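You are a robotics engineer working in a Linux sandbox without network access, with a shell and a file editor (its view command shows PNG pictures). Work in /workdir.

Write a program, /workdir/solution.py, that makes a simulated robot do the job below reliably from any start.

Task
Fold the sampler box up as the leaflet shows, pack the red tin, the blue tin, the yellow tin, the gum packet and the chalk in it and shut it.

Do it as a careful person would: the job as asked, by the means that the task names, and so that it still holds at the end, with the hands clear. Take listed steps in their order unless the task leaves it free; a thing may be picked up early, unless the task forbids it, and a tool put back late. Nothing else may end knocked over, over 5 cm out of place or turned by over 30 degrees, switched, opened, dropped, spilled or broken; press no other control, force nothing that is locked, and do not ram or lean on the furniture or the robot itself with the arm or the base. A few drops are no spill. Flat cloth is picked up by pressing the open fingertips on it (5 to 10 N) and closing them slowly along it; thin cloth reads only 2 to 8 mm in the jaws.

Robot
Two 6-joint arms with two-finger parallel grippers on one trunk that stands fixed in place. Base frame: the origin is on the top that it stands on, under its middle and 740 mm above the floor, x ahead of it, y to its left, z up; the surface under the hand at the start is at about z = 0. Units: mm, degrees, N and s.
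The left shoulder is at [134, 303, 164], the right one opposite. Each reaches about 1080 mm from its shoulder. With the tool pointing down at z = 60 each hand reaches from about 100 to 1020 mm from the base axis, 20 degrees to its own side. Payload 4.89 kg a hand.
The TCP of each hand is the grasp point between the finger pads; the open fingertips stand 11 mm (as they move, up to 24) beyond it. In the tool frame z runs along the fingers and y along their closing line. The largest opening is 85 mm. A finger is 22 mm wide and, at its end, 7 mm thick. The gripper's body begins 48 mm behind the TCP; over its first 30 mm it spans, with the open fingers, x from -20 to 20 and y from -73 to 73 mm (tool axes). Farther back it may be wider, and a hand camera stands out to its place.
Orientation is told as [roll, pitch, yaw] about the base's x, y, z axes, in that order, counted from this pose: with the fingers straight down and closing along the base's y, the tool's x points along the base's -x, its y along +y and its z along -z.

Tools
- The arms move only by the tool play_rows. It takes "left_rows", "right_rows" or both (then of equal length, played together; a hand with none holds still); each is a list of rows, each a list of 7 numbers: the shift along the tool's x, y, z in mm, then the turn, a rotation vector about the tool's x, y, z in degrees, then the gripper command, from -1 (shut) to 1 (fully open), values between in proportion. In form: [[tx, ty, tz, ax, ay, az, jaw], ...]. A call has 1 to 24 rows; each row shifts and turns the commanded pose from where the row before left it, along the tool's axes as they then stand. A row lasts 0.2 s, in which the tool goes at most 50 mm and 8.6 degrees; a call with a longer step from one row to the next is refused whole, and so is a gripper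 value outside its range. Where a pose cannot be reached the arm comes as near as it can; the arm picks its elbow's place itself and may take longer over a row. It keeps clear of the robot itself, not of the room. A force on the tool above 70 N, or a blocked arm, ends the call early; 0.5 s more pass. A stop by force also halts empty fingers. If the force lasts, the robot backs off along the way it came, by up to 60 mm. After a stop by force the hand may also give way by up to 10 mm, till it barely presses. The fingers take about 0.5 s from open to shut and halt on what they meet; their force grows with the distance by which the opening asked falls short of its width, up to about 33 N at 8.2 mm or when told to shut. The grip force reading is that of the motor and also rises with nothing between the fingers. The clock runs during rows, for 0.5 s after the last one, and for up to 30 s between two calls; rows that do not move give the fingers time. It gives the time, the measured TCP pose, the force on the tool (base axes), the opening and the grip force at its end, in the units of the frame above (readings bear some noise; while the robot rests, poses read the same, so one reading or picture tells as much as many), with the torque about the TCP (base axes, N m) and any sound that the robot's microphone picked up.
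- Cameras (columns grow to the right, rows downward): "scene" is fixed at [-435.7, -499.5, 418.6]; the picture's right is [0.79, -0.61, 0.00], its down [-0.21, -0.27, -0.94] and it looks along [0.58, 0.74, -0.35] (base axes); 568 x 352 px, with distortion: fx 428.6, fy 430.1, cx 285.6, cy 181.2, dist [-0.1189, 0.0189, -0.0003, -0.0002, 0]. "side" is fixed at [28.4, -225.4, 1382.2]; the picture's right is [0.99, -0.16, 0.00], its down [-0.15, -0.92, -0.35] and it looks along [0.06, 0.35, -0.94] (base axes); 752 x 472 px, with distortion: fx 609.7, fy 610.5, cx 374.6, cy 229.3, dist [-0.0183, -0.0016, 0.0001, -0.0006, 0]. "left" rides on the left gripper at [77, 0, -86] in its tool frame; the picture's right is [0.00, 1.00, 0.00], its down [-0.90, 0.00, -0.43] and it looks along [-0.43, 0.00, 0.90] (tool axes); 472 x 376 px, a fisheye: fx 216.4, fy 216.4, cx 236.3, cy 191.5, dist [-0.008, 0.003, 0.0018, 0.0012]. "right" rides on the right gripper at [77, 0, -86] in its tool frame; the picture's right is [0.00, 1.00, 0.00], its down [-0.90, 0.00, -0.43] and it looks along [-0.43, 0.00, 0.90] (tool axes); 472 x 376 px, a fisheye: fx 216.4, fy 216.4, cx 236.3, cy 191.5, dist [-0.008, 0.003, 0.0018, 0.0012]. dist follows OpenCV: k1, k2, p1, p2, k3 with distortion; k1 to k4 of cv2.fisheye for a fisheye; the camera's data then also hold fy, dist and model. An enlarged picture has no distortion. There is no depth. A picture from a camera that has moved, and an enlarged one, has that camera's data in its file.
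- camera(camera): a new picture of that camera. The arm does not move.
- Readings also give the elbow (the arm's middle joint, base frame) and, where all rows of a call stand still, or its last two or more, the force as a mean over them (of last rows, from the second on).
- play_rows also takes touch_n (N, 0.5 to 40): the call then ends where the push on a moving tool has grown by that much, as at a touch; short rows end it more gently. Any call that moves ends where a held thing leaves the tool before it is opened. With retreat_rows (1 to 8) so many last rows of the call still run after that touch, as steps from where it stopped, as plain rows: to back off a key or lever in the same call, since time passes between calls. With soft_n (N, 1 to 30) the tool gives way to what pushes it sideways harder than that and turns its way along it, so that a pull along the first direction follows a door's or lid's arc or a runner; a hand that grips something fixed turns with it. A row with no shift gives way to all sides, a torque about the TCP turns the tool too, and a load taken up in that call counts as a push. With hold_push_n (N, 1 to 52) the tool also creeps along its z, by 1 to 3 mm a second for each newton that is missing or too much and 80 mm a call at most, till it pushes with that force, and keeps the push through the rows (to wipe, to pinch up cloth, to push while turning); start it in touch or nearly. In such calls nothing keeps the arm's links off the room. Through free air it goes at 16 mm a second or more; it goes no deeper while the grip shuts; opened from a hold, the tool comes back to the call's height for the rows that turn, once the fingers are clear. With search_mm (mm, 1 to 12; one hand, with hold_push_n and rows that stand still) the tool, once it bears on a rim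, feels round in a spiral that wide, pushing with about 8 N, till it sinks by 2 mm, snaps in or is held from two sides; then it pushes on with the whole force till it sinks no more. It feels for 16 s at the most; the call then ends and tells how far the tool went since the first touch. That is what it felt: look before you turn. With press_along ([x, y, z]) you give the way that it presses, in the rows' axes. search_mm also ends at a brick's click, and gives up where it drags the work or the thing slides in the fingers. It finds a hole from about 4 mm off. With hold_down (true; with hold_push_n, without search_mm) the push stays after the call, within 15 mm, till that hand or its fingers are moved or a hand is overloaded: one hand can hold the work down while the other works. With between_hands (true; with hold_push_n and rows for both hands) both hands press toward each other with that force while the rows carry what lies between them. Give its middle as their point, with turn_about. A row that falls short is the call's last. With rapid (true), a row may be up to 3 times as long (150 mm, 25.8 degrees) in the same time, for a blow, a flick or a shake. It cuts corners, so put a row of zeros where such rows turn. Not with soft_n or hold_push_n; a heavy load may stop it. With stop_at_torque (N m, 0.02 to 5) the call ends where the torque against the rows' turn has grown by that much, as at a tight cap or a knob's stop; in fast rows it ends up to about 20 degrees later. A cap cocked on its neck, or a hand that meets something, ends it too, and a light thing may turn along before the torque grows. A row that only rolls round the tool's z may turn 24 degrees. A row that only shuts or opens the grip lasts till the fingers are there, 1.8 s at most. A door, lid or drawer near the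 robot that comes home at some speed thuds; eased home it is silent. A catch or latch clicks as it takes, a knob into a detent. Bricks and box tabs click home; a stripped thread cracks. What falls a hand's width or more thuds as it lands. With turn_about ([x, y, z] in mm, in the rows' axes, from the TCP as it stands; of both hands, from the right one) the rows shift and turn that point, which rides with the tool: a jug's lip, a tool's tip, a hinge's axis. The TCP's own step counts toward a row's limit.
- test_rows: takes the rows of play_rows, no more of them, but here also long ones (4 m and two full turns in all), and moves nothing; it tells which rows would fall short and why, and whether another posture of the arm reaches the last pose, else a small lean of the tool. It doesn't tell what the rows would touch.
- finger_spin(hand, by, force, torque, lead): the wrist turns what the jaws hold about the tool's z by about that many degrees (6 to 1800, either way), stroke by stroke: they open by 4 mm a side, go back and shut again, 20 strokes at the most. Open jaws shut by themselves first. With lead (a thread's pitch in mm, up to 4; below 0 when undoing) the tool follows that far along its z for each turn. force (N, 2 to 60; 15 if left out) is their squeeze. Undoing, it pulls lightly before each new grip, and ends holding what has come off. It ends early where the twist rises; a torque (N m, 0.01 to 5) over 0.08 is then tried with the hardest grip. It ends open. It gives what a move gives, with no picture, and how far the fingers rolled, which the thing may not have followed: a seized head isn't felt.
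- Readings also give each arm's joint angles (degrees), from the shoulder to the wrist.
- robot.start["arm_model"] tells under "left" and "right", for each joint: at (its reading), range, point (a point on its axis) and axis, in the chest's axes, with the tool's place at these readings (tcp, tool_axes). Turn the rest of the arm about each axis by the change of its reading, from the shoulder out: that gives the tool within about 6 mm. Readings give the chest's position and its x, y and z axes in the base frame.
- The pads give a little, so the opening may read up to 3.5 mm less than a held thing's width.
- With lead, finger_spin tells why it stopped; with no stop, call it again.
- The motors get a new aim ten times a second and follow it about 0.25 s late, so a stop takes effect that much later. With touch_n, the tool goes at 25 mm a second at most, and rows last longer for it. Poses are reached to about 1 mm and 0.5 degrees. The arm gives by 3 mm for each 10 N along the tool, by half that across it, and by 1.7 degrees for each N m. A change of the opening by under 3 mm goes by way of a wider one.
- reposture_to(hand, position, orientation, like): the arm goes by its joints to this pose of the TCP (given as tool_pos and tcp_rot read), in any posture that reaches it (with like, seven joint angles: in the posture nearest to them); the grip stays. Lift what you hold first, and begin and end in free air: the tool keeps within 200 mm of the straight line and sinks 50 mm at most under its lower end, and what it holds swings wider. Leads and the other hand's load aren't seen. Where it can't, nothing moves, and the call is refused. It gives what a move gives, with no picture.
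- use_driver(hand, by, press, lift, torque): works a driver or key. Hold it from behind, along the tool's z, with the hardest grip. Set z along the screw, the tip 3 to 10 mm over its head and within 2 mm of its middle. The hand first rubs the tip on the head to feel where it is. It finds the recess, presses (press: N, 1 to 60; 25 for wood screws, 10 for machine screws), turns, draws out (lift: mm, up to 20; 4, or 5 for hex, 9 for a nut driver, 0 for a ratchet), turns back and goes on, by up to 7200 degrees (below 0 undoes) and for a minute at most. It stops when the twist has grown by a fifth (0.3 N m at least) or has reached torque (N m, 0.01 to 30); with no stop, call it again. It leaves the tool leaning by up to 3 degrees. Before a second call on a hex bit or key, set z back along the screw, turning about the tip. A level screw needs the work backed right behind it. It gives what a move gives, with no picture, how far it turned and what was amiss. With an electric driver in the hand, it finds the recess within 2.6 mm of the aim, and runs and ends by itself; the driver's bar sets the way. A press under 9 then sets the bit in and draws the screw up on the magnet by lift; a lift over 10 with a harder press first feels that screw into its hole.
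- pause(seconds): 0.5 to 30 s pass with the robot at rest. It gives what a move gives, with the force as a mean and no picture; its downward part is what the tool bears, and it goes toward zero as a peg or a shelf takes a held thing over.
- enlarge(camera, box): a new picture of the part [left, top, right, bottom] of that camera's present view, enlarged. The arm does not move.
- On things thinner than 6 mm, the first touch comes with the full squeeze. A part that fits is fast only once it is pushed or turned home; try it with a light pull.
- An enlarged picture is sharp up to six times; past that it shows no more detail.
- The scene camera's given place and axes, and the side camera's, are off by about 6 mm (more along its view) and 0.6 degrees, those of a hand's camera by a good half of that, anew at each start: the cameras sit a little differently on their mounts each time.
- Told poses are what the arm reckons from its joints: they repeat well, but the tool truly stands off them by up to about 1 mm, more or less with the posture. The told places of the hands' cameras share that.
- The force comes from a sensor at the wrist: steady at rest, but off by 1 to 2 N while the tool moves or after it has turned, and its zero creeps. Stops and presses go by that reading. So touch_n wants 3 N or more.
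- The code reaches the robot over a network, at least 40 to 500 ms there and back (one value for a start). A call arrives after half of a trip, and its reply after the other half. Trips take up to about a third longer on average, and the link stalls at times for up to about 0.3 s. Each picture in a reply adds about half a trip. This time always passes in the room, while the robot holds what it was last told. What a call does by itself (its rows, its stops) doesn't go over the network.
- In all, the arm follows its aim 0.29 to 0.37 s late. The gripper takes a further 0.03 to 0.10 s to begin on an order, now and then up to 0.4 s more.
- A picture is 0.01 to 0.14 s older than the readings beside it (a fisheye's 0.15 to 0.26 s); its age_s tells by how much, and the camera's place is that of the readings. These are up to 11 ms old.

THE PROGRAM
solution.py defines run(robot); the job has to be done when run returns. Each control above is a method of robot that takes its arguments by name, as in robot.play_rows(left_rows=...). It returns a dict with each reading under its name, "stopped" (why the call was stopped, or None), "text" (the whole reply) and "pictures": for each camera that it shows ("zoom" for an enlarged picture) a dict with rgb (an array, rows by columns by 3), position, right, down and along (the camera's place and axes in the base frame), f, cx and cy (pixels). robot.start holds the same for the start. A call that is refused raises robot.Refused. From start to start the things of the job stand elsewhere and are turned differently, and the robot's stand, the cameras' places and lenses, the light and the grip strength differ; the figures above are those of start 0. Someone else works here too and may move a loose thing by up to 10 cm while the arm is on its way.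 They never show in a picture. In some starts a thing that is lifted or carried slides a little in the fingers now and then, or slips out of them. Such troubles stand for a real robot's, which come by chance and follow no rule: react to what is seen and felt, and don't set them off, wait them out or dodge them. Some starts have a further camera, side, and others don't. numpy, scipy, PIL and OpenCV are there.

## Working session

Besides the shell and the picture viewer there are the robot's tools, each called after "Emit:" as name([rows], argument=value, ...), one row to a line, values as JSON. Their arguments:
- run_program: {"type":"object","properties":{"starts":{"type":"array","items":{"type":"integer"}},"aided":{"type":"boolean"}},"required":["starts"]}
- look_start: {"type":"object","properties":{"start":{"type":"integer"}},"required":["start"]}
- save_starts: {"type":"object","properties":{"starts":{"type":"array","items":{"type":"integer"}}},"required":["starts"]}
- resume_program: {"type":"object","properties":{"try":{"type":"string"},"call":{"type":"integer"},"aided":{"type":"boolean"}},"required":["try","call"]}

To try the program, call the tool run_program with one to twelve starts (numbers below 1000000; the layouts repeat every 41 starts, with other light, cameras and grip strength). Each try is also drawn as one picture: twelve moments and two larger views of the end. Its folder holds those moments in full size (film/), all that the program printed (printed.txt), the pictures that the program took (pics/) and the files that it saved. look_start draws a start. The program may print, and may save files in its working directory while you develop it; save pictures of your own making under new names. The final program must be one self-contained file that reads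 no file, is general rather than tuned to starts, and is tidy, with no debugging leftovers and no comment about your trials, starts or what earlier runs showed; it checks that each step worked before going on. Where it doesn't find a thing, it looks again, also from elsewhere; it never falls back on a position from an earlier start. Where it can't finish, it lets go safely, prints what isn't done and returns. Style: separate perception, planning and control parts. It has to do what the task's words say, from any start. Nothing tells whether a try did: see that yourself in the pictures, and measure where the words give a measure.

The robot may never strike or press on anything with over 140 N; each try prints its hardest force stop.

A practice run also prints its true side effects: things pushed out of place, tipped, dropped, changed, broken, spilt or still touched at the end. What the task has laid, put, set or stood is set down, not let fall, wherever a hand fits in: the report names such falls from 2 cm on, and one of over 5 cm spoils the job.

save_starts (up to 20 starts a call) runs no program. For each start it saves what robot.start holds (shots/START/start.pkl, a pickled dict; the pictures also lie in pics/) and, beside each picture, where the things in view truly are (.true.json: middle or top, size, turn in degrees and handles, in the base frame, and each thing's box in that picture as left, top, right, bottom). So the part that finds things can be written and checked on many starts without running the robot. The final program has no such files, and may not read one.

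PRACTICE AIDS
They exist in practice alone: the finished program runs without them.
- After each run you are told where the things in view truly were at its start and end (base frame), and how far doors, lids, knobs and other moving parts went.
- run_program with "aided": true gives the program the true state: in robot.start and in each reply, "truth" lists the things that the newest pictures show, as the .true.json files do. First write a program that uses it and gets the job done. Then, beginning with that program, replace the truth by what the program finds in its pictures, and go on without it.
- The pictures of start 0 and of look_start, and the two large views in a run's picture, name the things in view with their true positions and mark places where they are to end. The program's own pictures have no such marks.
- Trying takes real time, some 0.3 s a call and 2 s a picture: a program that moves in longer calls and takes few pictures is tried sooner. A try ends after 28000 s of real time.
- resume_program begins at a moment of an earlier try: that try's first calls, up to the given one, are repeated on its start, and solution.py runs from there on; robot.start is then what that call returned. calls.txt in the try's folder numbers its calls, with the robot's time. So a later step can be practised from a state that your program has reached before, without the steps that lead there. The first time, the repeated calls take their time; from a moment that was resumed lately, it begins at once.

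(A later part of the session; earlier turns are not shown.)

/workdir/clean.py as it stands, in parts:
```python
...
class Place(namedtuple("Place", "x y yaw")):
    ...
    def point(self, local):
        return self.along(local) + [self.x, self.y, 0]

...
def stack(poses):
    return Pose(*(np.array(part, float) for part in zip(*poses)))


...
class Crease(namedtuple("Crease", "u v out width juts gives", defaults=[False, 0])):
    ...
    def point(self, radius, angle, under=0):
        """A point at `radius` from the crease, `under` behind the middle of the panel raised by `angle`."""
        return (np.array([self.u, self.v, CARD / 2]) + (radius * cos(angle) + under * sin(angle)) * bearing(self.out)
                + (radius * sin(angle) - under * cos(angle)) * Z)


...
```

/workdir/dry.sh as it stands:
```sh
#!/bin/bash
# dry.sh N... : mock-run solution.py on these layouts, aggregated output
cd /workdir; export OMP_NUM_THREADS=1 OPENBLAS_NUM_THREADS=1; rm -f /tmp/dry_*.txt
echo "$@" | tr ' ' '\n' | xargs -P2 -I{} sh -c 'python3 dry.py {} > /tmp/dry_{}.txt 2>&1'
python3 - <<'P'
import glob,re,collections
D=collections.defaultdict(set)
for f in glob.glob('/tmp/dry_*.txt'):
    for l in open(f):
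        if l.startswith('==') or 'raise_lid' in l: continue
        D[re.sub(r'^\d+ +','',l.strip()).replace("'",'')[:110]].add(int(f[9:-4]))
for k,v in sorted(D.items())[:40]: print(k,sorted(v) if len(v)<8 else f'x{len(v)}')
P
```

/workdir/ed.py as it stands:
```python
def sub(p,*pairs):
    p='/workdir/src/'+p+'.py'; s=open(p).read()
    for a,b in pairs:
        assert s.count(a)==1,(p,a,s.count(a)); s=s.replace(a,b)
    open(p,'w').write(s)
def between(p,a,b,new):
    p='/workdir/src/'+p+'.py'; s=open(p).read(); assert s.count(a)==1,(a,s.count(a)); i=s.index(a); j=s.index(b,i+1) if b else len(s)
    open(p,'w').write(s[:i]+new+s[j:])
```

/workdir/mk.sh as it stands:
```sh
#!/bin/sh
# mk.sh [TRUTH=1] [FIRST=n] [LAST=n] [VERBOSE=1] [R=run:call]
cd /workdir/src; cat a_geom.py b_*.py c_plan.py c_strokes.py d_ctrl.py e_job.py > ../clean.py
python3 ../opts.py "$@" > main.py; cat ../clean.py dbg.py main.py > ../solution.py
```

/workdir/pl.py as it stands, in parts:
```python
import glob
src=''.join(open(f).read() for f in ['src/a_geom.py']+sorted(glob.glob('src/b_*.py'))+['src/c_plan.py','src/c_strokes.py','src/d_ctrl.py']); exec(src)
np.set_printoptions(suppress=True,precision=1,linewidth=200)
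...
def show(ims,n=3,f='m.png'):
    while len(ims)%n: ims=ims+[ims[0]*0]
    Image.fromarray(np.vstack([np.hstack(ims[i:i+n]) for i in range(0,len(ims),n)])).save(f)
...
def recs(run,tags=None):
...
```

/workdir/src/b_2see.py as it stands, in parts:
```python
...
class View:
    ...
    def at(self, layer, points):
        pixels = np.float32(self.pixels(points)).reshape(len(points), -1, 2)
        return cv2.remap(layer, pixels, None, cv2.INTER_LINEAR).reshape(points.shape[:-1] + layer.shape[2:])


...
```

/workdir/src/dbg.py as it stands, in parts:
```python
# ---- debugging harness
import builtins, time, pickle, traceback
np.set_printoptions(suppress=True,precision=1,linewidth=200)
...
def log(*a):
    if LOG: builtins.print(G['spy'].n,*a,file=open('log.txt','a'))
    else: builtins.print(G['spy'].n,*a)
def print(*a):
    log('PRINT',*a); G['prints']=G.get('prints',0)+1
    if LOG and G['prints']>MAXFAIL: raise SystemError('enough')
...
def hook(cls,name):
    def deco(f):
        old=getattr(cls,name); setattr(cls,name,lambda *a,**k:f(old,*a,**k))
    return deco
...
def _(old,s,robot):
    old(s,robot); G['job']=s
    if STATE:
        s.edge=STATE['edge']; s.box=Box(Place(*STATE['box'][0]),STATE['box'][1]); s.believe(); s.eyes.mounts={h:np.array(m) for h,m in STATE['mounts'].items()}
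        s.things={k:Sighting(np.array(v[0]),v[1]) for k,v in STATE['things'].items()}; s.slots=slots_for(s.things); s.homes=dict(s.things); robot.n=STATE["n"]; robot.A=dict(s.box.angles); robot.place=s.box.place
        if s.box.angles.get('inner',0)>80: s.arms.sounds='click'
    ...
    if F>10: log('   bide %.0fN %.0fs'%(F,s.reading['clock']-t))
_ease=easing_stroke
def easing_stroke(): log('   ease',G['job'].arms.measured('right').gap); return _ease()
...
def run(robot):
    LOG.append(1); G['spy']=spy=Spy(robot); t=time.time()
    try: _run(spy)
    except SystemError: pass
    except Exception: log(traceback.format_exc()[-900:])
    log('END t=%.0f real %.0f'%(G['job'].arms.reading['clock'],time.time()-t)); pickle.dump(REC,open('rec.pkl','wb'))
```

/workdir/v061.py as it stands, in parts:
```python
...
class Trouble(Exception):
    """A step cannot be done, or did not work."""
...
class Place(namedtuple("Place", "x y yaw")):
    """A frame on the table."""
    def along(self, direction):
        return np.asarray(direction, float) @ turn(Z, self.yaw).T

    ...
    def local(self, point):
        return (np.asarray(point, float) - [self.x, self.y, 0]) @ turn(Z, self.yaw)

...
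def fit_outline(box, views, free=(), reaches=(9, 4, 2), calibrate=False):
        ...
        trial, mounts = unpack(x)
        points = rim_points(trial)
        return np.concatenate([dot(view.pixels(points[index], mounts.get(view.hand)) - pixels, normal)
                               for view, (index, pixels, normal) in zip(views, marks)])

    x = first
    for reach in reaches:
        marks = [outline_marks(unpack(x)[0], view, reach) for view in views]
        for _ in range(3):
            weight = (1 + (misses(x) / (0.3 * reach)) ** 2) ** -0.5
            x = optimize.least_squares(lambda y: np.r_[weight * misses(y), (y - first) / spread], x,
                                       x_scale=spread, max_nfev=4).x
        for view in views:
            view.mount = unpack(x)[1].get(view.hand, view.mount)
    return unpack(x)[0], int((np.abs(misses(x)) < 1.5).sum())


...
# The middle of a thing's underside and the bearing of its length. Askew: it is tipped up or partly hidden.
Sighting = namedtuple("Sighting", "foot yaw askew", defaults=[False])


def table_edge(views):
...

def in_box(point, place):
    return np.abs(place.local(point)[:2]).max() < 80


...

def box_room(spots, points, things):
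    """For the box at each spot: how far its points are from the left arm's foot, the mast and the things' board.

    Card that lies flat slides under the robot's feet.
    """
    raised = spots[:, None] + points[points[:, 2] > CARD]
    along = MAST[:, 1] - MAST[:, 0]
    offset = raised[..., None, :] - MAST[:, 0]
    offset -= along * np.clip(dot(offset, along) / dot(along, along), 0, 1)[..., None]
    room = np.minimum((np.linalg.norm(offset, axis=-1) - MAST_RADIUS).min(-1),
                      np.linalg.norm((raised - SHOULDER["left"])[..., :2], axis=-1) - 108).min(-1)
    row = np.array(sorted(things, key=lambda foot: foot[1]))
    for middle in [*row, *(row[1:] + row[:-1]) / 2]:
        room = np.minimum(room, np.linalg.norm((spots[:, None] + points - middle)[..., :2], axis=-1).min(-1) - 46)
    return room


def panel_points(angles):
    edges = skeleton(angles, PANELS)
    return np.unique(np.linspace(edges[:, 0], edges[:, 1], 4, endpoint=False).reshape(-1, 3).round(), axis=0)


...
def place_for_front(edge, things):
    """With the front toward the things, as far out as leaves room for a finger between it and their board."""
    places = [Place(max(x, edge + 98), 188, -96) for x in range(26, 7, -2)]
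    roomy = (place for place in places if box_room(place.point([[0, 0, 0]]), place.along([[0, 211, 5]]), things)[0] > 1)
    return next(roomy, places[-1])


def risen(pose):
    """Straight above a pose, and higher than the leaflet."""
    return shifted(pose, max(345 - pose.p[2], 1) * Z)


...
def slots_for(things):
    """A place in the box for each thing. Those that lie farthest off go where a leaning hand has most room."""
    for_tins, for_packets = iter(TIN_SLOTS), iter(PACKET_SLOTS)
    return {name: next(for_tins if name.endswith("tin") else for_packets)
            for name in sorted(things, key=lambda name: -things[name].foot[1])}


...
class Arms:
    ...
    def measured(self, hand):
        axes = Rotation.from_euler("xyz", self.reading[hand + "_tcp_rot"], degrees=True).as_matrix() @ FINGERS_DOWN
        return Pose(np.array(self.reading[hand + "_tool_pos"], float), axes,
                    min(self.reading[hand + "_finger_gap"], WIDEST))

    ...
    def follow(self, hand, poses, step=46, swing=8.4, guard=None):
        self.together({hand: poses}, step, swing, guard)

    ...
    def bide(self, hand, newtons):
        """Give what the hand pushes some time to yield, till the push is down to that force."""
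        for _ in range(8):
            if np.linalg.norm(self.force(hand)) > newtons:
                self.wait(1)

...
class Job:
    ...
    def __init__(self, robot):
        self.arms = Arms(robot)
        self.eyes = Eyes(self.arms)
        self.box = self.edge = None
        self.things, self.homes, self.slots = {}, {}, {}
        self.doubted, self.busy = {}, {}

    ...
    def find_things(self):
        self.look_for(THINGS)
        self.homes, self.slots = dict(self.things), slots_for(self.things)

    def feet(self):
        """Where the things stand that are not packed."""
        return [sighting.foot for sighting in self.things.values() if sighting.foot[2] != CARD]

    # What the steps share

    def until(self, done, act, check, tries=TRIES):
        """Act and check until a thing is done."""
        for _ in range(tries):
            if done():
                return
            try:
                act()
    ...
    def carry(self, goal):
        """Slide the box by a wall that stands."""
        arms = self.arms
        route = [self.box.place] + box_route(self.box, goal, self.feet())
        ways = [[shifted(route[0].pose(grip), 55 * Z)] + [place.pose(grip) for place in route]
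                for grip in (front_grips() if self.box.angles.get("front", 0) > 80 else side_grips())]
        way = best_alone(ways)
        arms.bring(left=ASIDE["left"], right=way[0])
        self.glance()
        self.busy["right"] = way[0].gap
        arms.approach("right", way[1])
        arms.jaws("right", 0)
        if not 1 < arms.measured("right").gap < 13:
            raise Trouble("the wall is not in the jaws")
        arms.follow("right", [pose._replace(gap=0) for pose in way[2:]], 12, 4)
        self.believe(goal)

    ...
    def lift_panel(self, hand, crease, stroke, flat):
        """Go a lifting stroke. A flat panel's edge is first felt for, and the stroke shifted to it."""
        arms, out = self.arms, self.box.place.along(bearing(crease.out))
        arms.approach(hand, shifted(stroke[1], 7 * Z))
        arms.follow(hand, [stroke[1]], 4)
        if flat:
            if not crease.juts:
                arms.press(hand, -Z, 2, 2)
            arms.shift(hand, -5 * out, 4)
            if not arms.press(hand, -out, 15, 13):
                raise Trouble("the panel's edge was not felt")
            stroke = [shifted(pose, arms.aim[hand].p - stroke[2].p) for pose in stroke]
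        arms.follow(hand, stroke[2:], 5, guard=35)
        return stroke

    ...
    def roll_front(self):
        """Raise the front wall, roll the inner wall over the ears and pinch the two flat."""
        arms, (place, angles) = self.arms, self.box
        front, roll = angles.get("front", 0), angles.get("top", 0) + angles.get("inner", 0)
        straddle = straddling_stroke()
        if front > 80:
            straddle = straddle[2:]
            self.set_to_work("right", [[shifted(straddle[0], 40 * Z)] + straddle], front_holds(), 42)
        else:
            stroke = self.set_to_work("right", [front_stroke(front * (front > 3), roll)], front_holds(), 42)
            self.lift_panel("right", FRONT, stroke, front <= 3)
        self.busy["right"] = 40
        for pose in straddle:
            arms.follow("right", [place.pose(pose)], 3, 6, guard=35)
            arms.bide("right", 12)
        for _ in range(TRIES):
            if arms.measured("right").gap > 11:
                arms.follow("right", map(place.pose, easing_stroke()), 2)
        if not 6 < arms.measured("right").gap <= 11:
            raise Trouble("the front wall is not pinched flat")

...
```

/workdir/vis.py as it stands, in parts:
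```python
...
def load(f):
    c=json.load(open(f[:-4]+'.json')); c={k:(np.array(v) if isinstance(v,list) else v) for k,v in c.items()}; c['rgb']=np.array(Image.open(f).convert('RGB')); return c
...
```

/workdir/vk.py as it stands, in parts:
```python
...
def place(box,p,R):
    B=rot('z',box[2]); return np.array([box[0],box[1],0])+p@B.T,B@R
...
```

View /workdir/m.png

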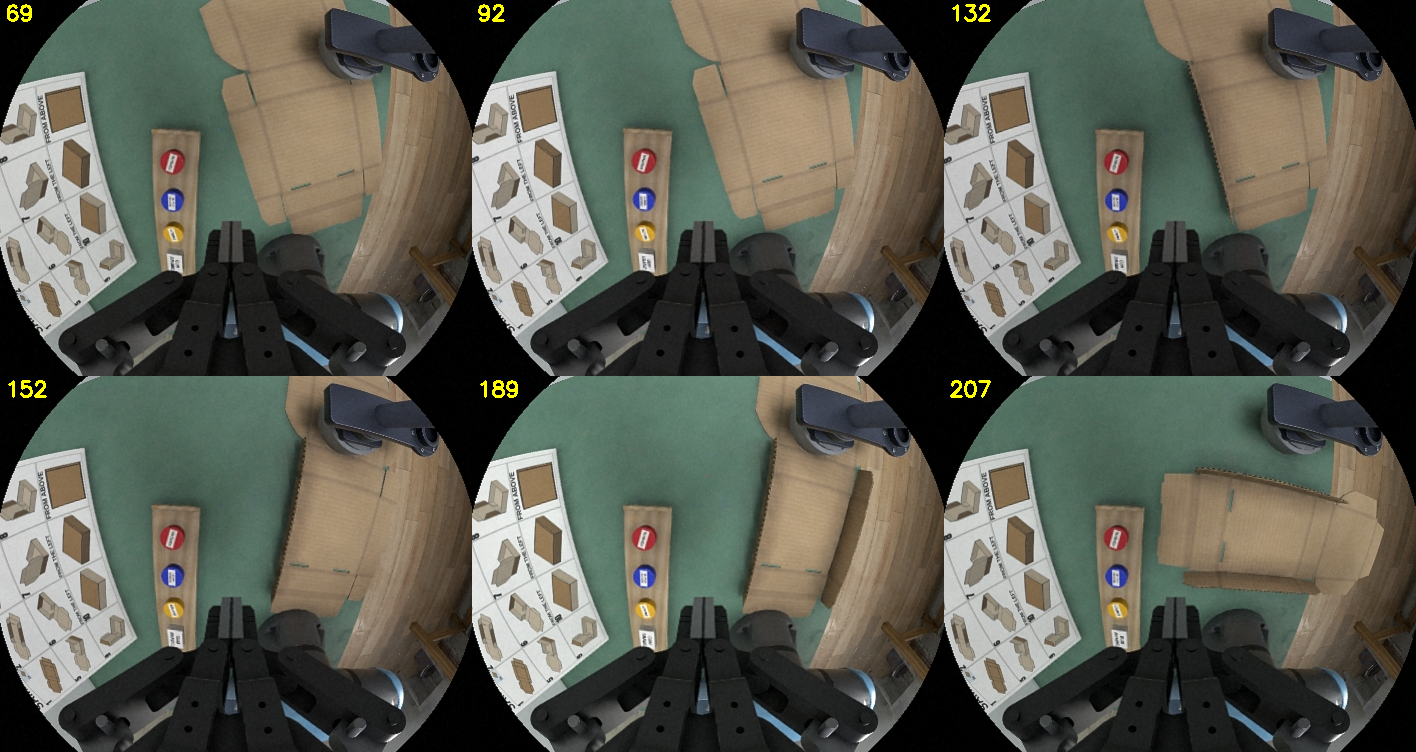

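```bash
cd /workdir && export OMP_NUM_THREADS=1; cat > t.py <<'E'
exec(open('pl.py').read())
ims=[]
for r in list(recs((61,77),['survey']))[-5:]:
    v=r['V']()[1]; x,y=np.meshgrid(np.arange(170,340,.6),np.arange(80,300,.6))
    im=np.uint8(np.clip(v.at(v.rgb,np.stack([x,y,0*x+9],-1)),0,255)).copy(); cv2.putText(im,str(r['n']),(5,20),0,.7,(255,255,0),2)
    P=r['est'].place.point([[-7,188.5,0],[7,188.5,0],[7,210.5,0],[-7,210.5,0]]); cv2.polylines(im,[np.int32((P[:,:2]-[170,80])/.6)],True,(255,0,255)); ims.append(im)
    print(r['things']['red tin'])
show(ims,5)
E
python3 t.py; python3 -c "
import json,glob
for t in json.load(open(glob.glob('/workdir/shots/36/*.true.json')[0] if glob.glob('/workdir/shots/36/*.true.json') else glob.glob('/workdir/shots/36/pics/*right*.true.json')[0])):
    if isinstance(t,dict) and 'board' in t.get('name',''): print(t)
"; sed -n '327,383p' runs/061_start77/calls.txt | awk '{printf "%s:%.1f%s ", $1, $2-p, substr($4,1,2); p=$2}'
```

```text
(array([278.7, 190.2,   9. ]), 90.0, np.False_)
(array([278.7, 190.2,   9. ]), 90.0, np.False_)
(array([278.7, 190.2,   9. ]), 90.0, np.False_)
(array([278.7, 190.2,   9. ]), 90.0, np.False_)
(array([278.7, 190.2,   9. ]), 90.0, np.False_)
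327:579.6pl 328:3.1pl 329:1.1pa 330:0.1ca 331:0.2ca 332:3.9pl 333:1.1pa 334:1.4pl 335:1.3pl 336:0.9pl 337:3.5pl 338:0.9pl 339:1.0pl 340:0.9pl 341:1.1pa 342:1.2pl 343:1.1pl 344:1.2pl 345:0.9pl 346:1.3pl 347:1.3pl 348:1.5pl 349:1.6pl 350:1.5pl 351:2.4pl 352:3.1pl 353:1.1pa 354:0.1ca 355:0.2ca 356:7.4pl 357:3.2pl 358:1.1pa 359:0.1ca 360:0.2ca 361:3.8pl 362:1.0pl 363:0.9pl 364:1.1pa 365:1.4pl 366:1.3pl 367:1.0pl 368:3.4pl 369:1.0pl 370:0.9pl 371:1.0pl 372:1.1pa 373:1.1pl 374:1.2pl 375:0.9pl 376:0.9pl 377:1.2pl 378:1.1pl 379:1.0pl 380:0.9pl 381:0.9pl 382:1.0pl 383:1.1pl 
```

View /workdir/m.png

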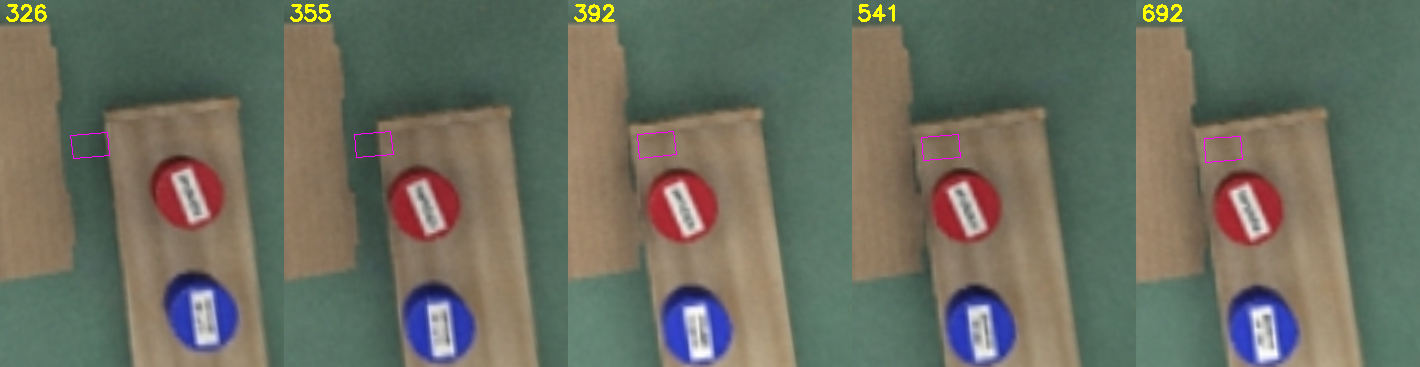

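```bash
cd /workdir
grep -n "feet()\|things)" src/*.py dry.py | cut -c1-150; python3 - <<'E'
exec(open('ed.py').read())
s=open('src/c_plan.py').read()
a=s.index('    row = np.array(sorted(things'); b=s.index('def panel_points')
s=s[:a]+'''    beyond = np.abs(board.place.local(spots[:, None] + points)[..., :2]) - board.half_size
    return np.minimum(room, (np.linalg.norm(np.maximum(beyond, 0), axis=-1) + np.minimum(beyond.max(-1), 0)).min(-1))


'''+s[b:]
a=s.index('def box_room'); b=s.index('def risen')
s=s[:a]+s[a:b].replace(', things)',', board)').replace('[[0, 211, 5]]','[[-7, 211, 5], [7, 211, 5]]')+s[b:]
s=s.replace('''    roomy = (place for place in places if box_room(place.point([[0, 0, 0]]), place.along([[-7, 211, 5], [7, 211, 5]]), board)[0] > 1)
''','''    finger = [[-7, 211, 5], [7, 211, 5]]
    roomy = (place for place in places if box_room(place.point([[0, 0, 0]]), place.along(finger), board)[0] > 2)
''')
open('src/c_plan.py','w').write(s)
sub('b_3things',('''def in_box(point''','''def board_under(sightings):
    """The board on which the things stand in a row, with a little to spare all round."""
    first, last = max(itertools.combinations([sighting.foot[:2] for sighting in sightings], 2),
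                      key=lambda ends: np.linalg.norm(ends[1] - ends[0]))
    x, y = last - first
    return Board(Place(*(first + last) / 2, np.degrees(np.arctan2(y, x))), np.array([np.hypot(x, y) / 2 + 53, 43]))


def in_box(point'''),('''defaults=[False])
''','''defaults=[False])
Board = namedtuple("Board", "place half_size")
'''))
s=open('src/e_job.py').read()
a=s.index('    def feet(self)'); b=s.index('    # What the steps share')
s=(s[:a]+s[b:]).replace('self.feet()','self.board')
open('src/e_job.py','w').write(s)
sub('e_job',('self.box = self.edge = None','self.box = self.edge = self.board = None'),
('''        self.homes, self.slots = dict(self.things), slots_for(self.things)''','''        self.homes, self.slots, self.board = dict(self.things), slots_for(self.things), board_under(self.things.values())'''),
('''        arms.follow(hand, [stroke[1]], 4)
''','''        arms.follow(hand, [stroke[1]], 4)
        if arms.measured(hand).p[2] > stroke[1].p[2] + 3.5:
            self.board = self.board._replace(half_size=self.board.half_size + 10)
            raise Trouble("the finger has come down on something beside the panel")
'''),('arms.bide("right", 12)','arms.bide("right", 15)'))
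sub('d_ctrl',('for _ in range(8):\n            if np.linalg.norm(self.force','for _ in range(3):\n            if np.linalg.norm(self.force'))
s=open('src/dbg.py').read().replace("s.homes=dict(s.things);","s.homes=dict(s.things); s.board=board_under(s.things.values());")
s=s.replace("_ease=easing_stroke","""@hook(Arms,'follow')
def _(old,s,hand,poses,*a,**k):
    old(s,hand,poses,*a,**k)
    if a==(4,) and not k and sys._getframe(2).f_code.co_name=='lift_panel': G.setdefault('dz',[]).append(round(s.measured(hand).p[2]-poses[0].p[2],1))
_ease=easing_stroke""").replace("import builtins,","import sys, builtins,").replace("log('END t","log('dz',*G.get('dz',[])); log('END t")
open('src/dbg.py','w').write(s)
E
sed -n 1,30p dry.py | cut -c1-220
```

```text
src/c_plan.py:192:def box_room(spots, points, things):
src/c_plan.py:217:def box_route(box, goal, things):
src/c_plan.py:224:        cost = cost + 25 * np.maximum(12 - box_room(SPOTS, Place(0, 0, yaw).along(points), things), 0) ** 2
src/c_plan.py:234:def place_for_first_side(place, edge, things):
src/c_plan.py:237:    room = np.minimum(box_room(SPOTS, place.along(sweep), things), SPOTS[:, 0] - edge - 30)
src/c_plan.py:243:def place_for_front(edge, things):
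src/c_plan.py:246:    roomy = (place for place in places if box_room(place.point([[0, 0, 0]]), place.along([[0, 211, 5]]), things)[0] > 1)
src/c_strokes.py:150:def slots_for(things):
src/c_strokes.py:170:        return min(least_gap(tips, np.full(1, HALF_FINGER), things, np.full(len(things), 19)),
src/dbg.py:68:        s.things={k:Sighting(np.array(v[0]),v[1]) for k,v in STATE['things'].items()}; s.slots=slots_for(s.things); s.homes=dict(s.thing
src/dbg.py:123:def box_route(box,goal,things):
src/dbg.py:124:    R=_route(box,goal,things); P=panel_points(box.angles); m=[box_room(p.point([[0,0,0]]),p.along(P),things)[0] for p in R]; i=np.argmi
src/e_job.py:100:        self.homes, self.slots = dict(self.things), slots_for(self.things)
src/e_job.py:153:        route = [self.box.place] + box_route(self.box, goal, self.feet())
src/e_job.py:221:                return place_for_first_side(self.box.place, self.edge, self.feet())
src/e_job.py:229:        self.move_box(place_for_front(self.edge, self.feet()))
src/e_job.py:276:        arms.follow("right", [place.pose(PINCH) for place in box_route(self.box, LATCHING_PLACE, self.feet())], 12, 4)
src/e_job.py:458:        return ([("find the blank", self.find_blank), ("find the things", self.find_things),
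import sys,pickle,json,glob
exec(compile(open('solution.py').read(),'solution.py','exec'))
class Mock:
    class Refused(Exception): pass
    def __init__(s,n):
        s.start=pickle.load(open(f'shots/{n}/start.pkl','rb')); s.start['truth']=sum((json.load(open(f))['things'] for f in glob.glob(f'shots/{n}/pics/*.true.json')),[])
        s.d=dict(s.start); s.n=0; s.rows=0
    def play_rows(s,**kw):
        d=s.d; w=(99,); s.n+=1
        for i in range(len(kw.get('left_rows') or kw.get('right_rows'))):
            C={}; s.rows+=1
            for h in HANDS:
                p=np.array(d[h+'_tool_pos']);R=Rotation.from_euler('xyz',d[h+'_tcp_rot'],degrees=True).as_matrix()@FINGERS_DOWN
                if h+'_rows' in kw:
                    r=kw[h+'_rows'][i]; assert np.linalg.norm(r[:3])<=50 and np.linalg.norm(r[3:6])<=8.6
                    p=p+R@r[:3]; R=R@Rotation.from_rotvec(r[3:6],degrees=True).as_matrix(); d[h+'_finger_gap']=(r[6]+1)*42.5
                    if d[h+'_finger_gap']<1 and h=='right': d[h+'_finger_gap']=G.get('w',0)
                d[h+'_tool_pos']=p; d[h+'_tcp_rot']=Rotation.from_matrix(R@FINGERS_DOWN).as_euler('xyz',degrees=True)
                m,C[h]=leeway(h,joints(h,Pose(p,R,0)),d[h+'_finger_gap']); w=min(w,(round(m),h))
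            w=min(w,(round(between_arms(*C.values())),'both'))
        if w[0]<13: log('TIGHT',w,[f.name for f in traceback.extract_stack() if f.name in vars(Job) and f.name not in('until','fold')][-2:])
        d['text']='';d['stopped']=None; return dict(d)
    def __getattr__(s,k): return lambda **kw: dict(s.d)
def fb(s):
    s.box=G['spy'].box(); s.edge=-52 if n in(7,11,16,21,29,30) else -150 if n==37 else -100; s.arms.bring(**STANDBY)
    for hand in HANDS:
        V=viewpoints(hand,s.box.place.point([0,0,0]))
        if len(V)<3: log('viewpoints',hand,len(V))
        for pose in V: s.arms.bring(**{**ASIDE,hand:pose})
def lf(s,names):
```

```bash
cd /workdir && sed -i 's/stroke\[1\].p\[2\] + 3.5/stroke[1].p[2] + 4/' src/e_job.py && python3 - <<'E'
s=open('src/dbg.py').read()
s=s.replace("_ease=easing_stroke","""_pff=place_for_front
def place_for_front(edge,board):
    p=_pff(edge,board); m=box_room(p.point([[0,0,0]]),p.along([[-7,211,5],[7,211,5]]),board)[0]
    if (m<2 or p.x<20) and not G.get('pff'): G['pff']=1; log('   front room %.0f at x=%d'%(m,p.x))
    return p
_ease=easing_stroke""")
open('src/dbg.py','w').write(s)
E
./mk.sh MAXFAIL=8; sed -i 's/\[:40\]/[:70]/' dry.sh; timeout 570 ./dry.sh $(seq 0 39)
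```

```text
PRINT The box is folded, packed and shut. x40
TIGHT (11, left) [fold_sides_and_ears, fold_ear] [7, 11, 16, 21, 29, 30]
TIGHT (12, right) [survey, let_go] [10, 15, 28]
front room 1 at x=8 [28]
front room 2 at x=12 [35, 37]
front room 2 at x=16 [4, 25]
front room 3 at x=10 [19]
front room 3 at x=8 [10, 15]
front room 4 at x=18 [17]
room left 13 [37]
room left 14 x40
room right 12 [10, 15, 28]
room right 13 [19]
room right 14 [35, 37]
room right 15 [4, 20, 25]
room right 16 [17]
room right 17 [12, 28, 36]
room right 5 [8, 26]
room right 6 [8, 26]
```

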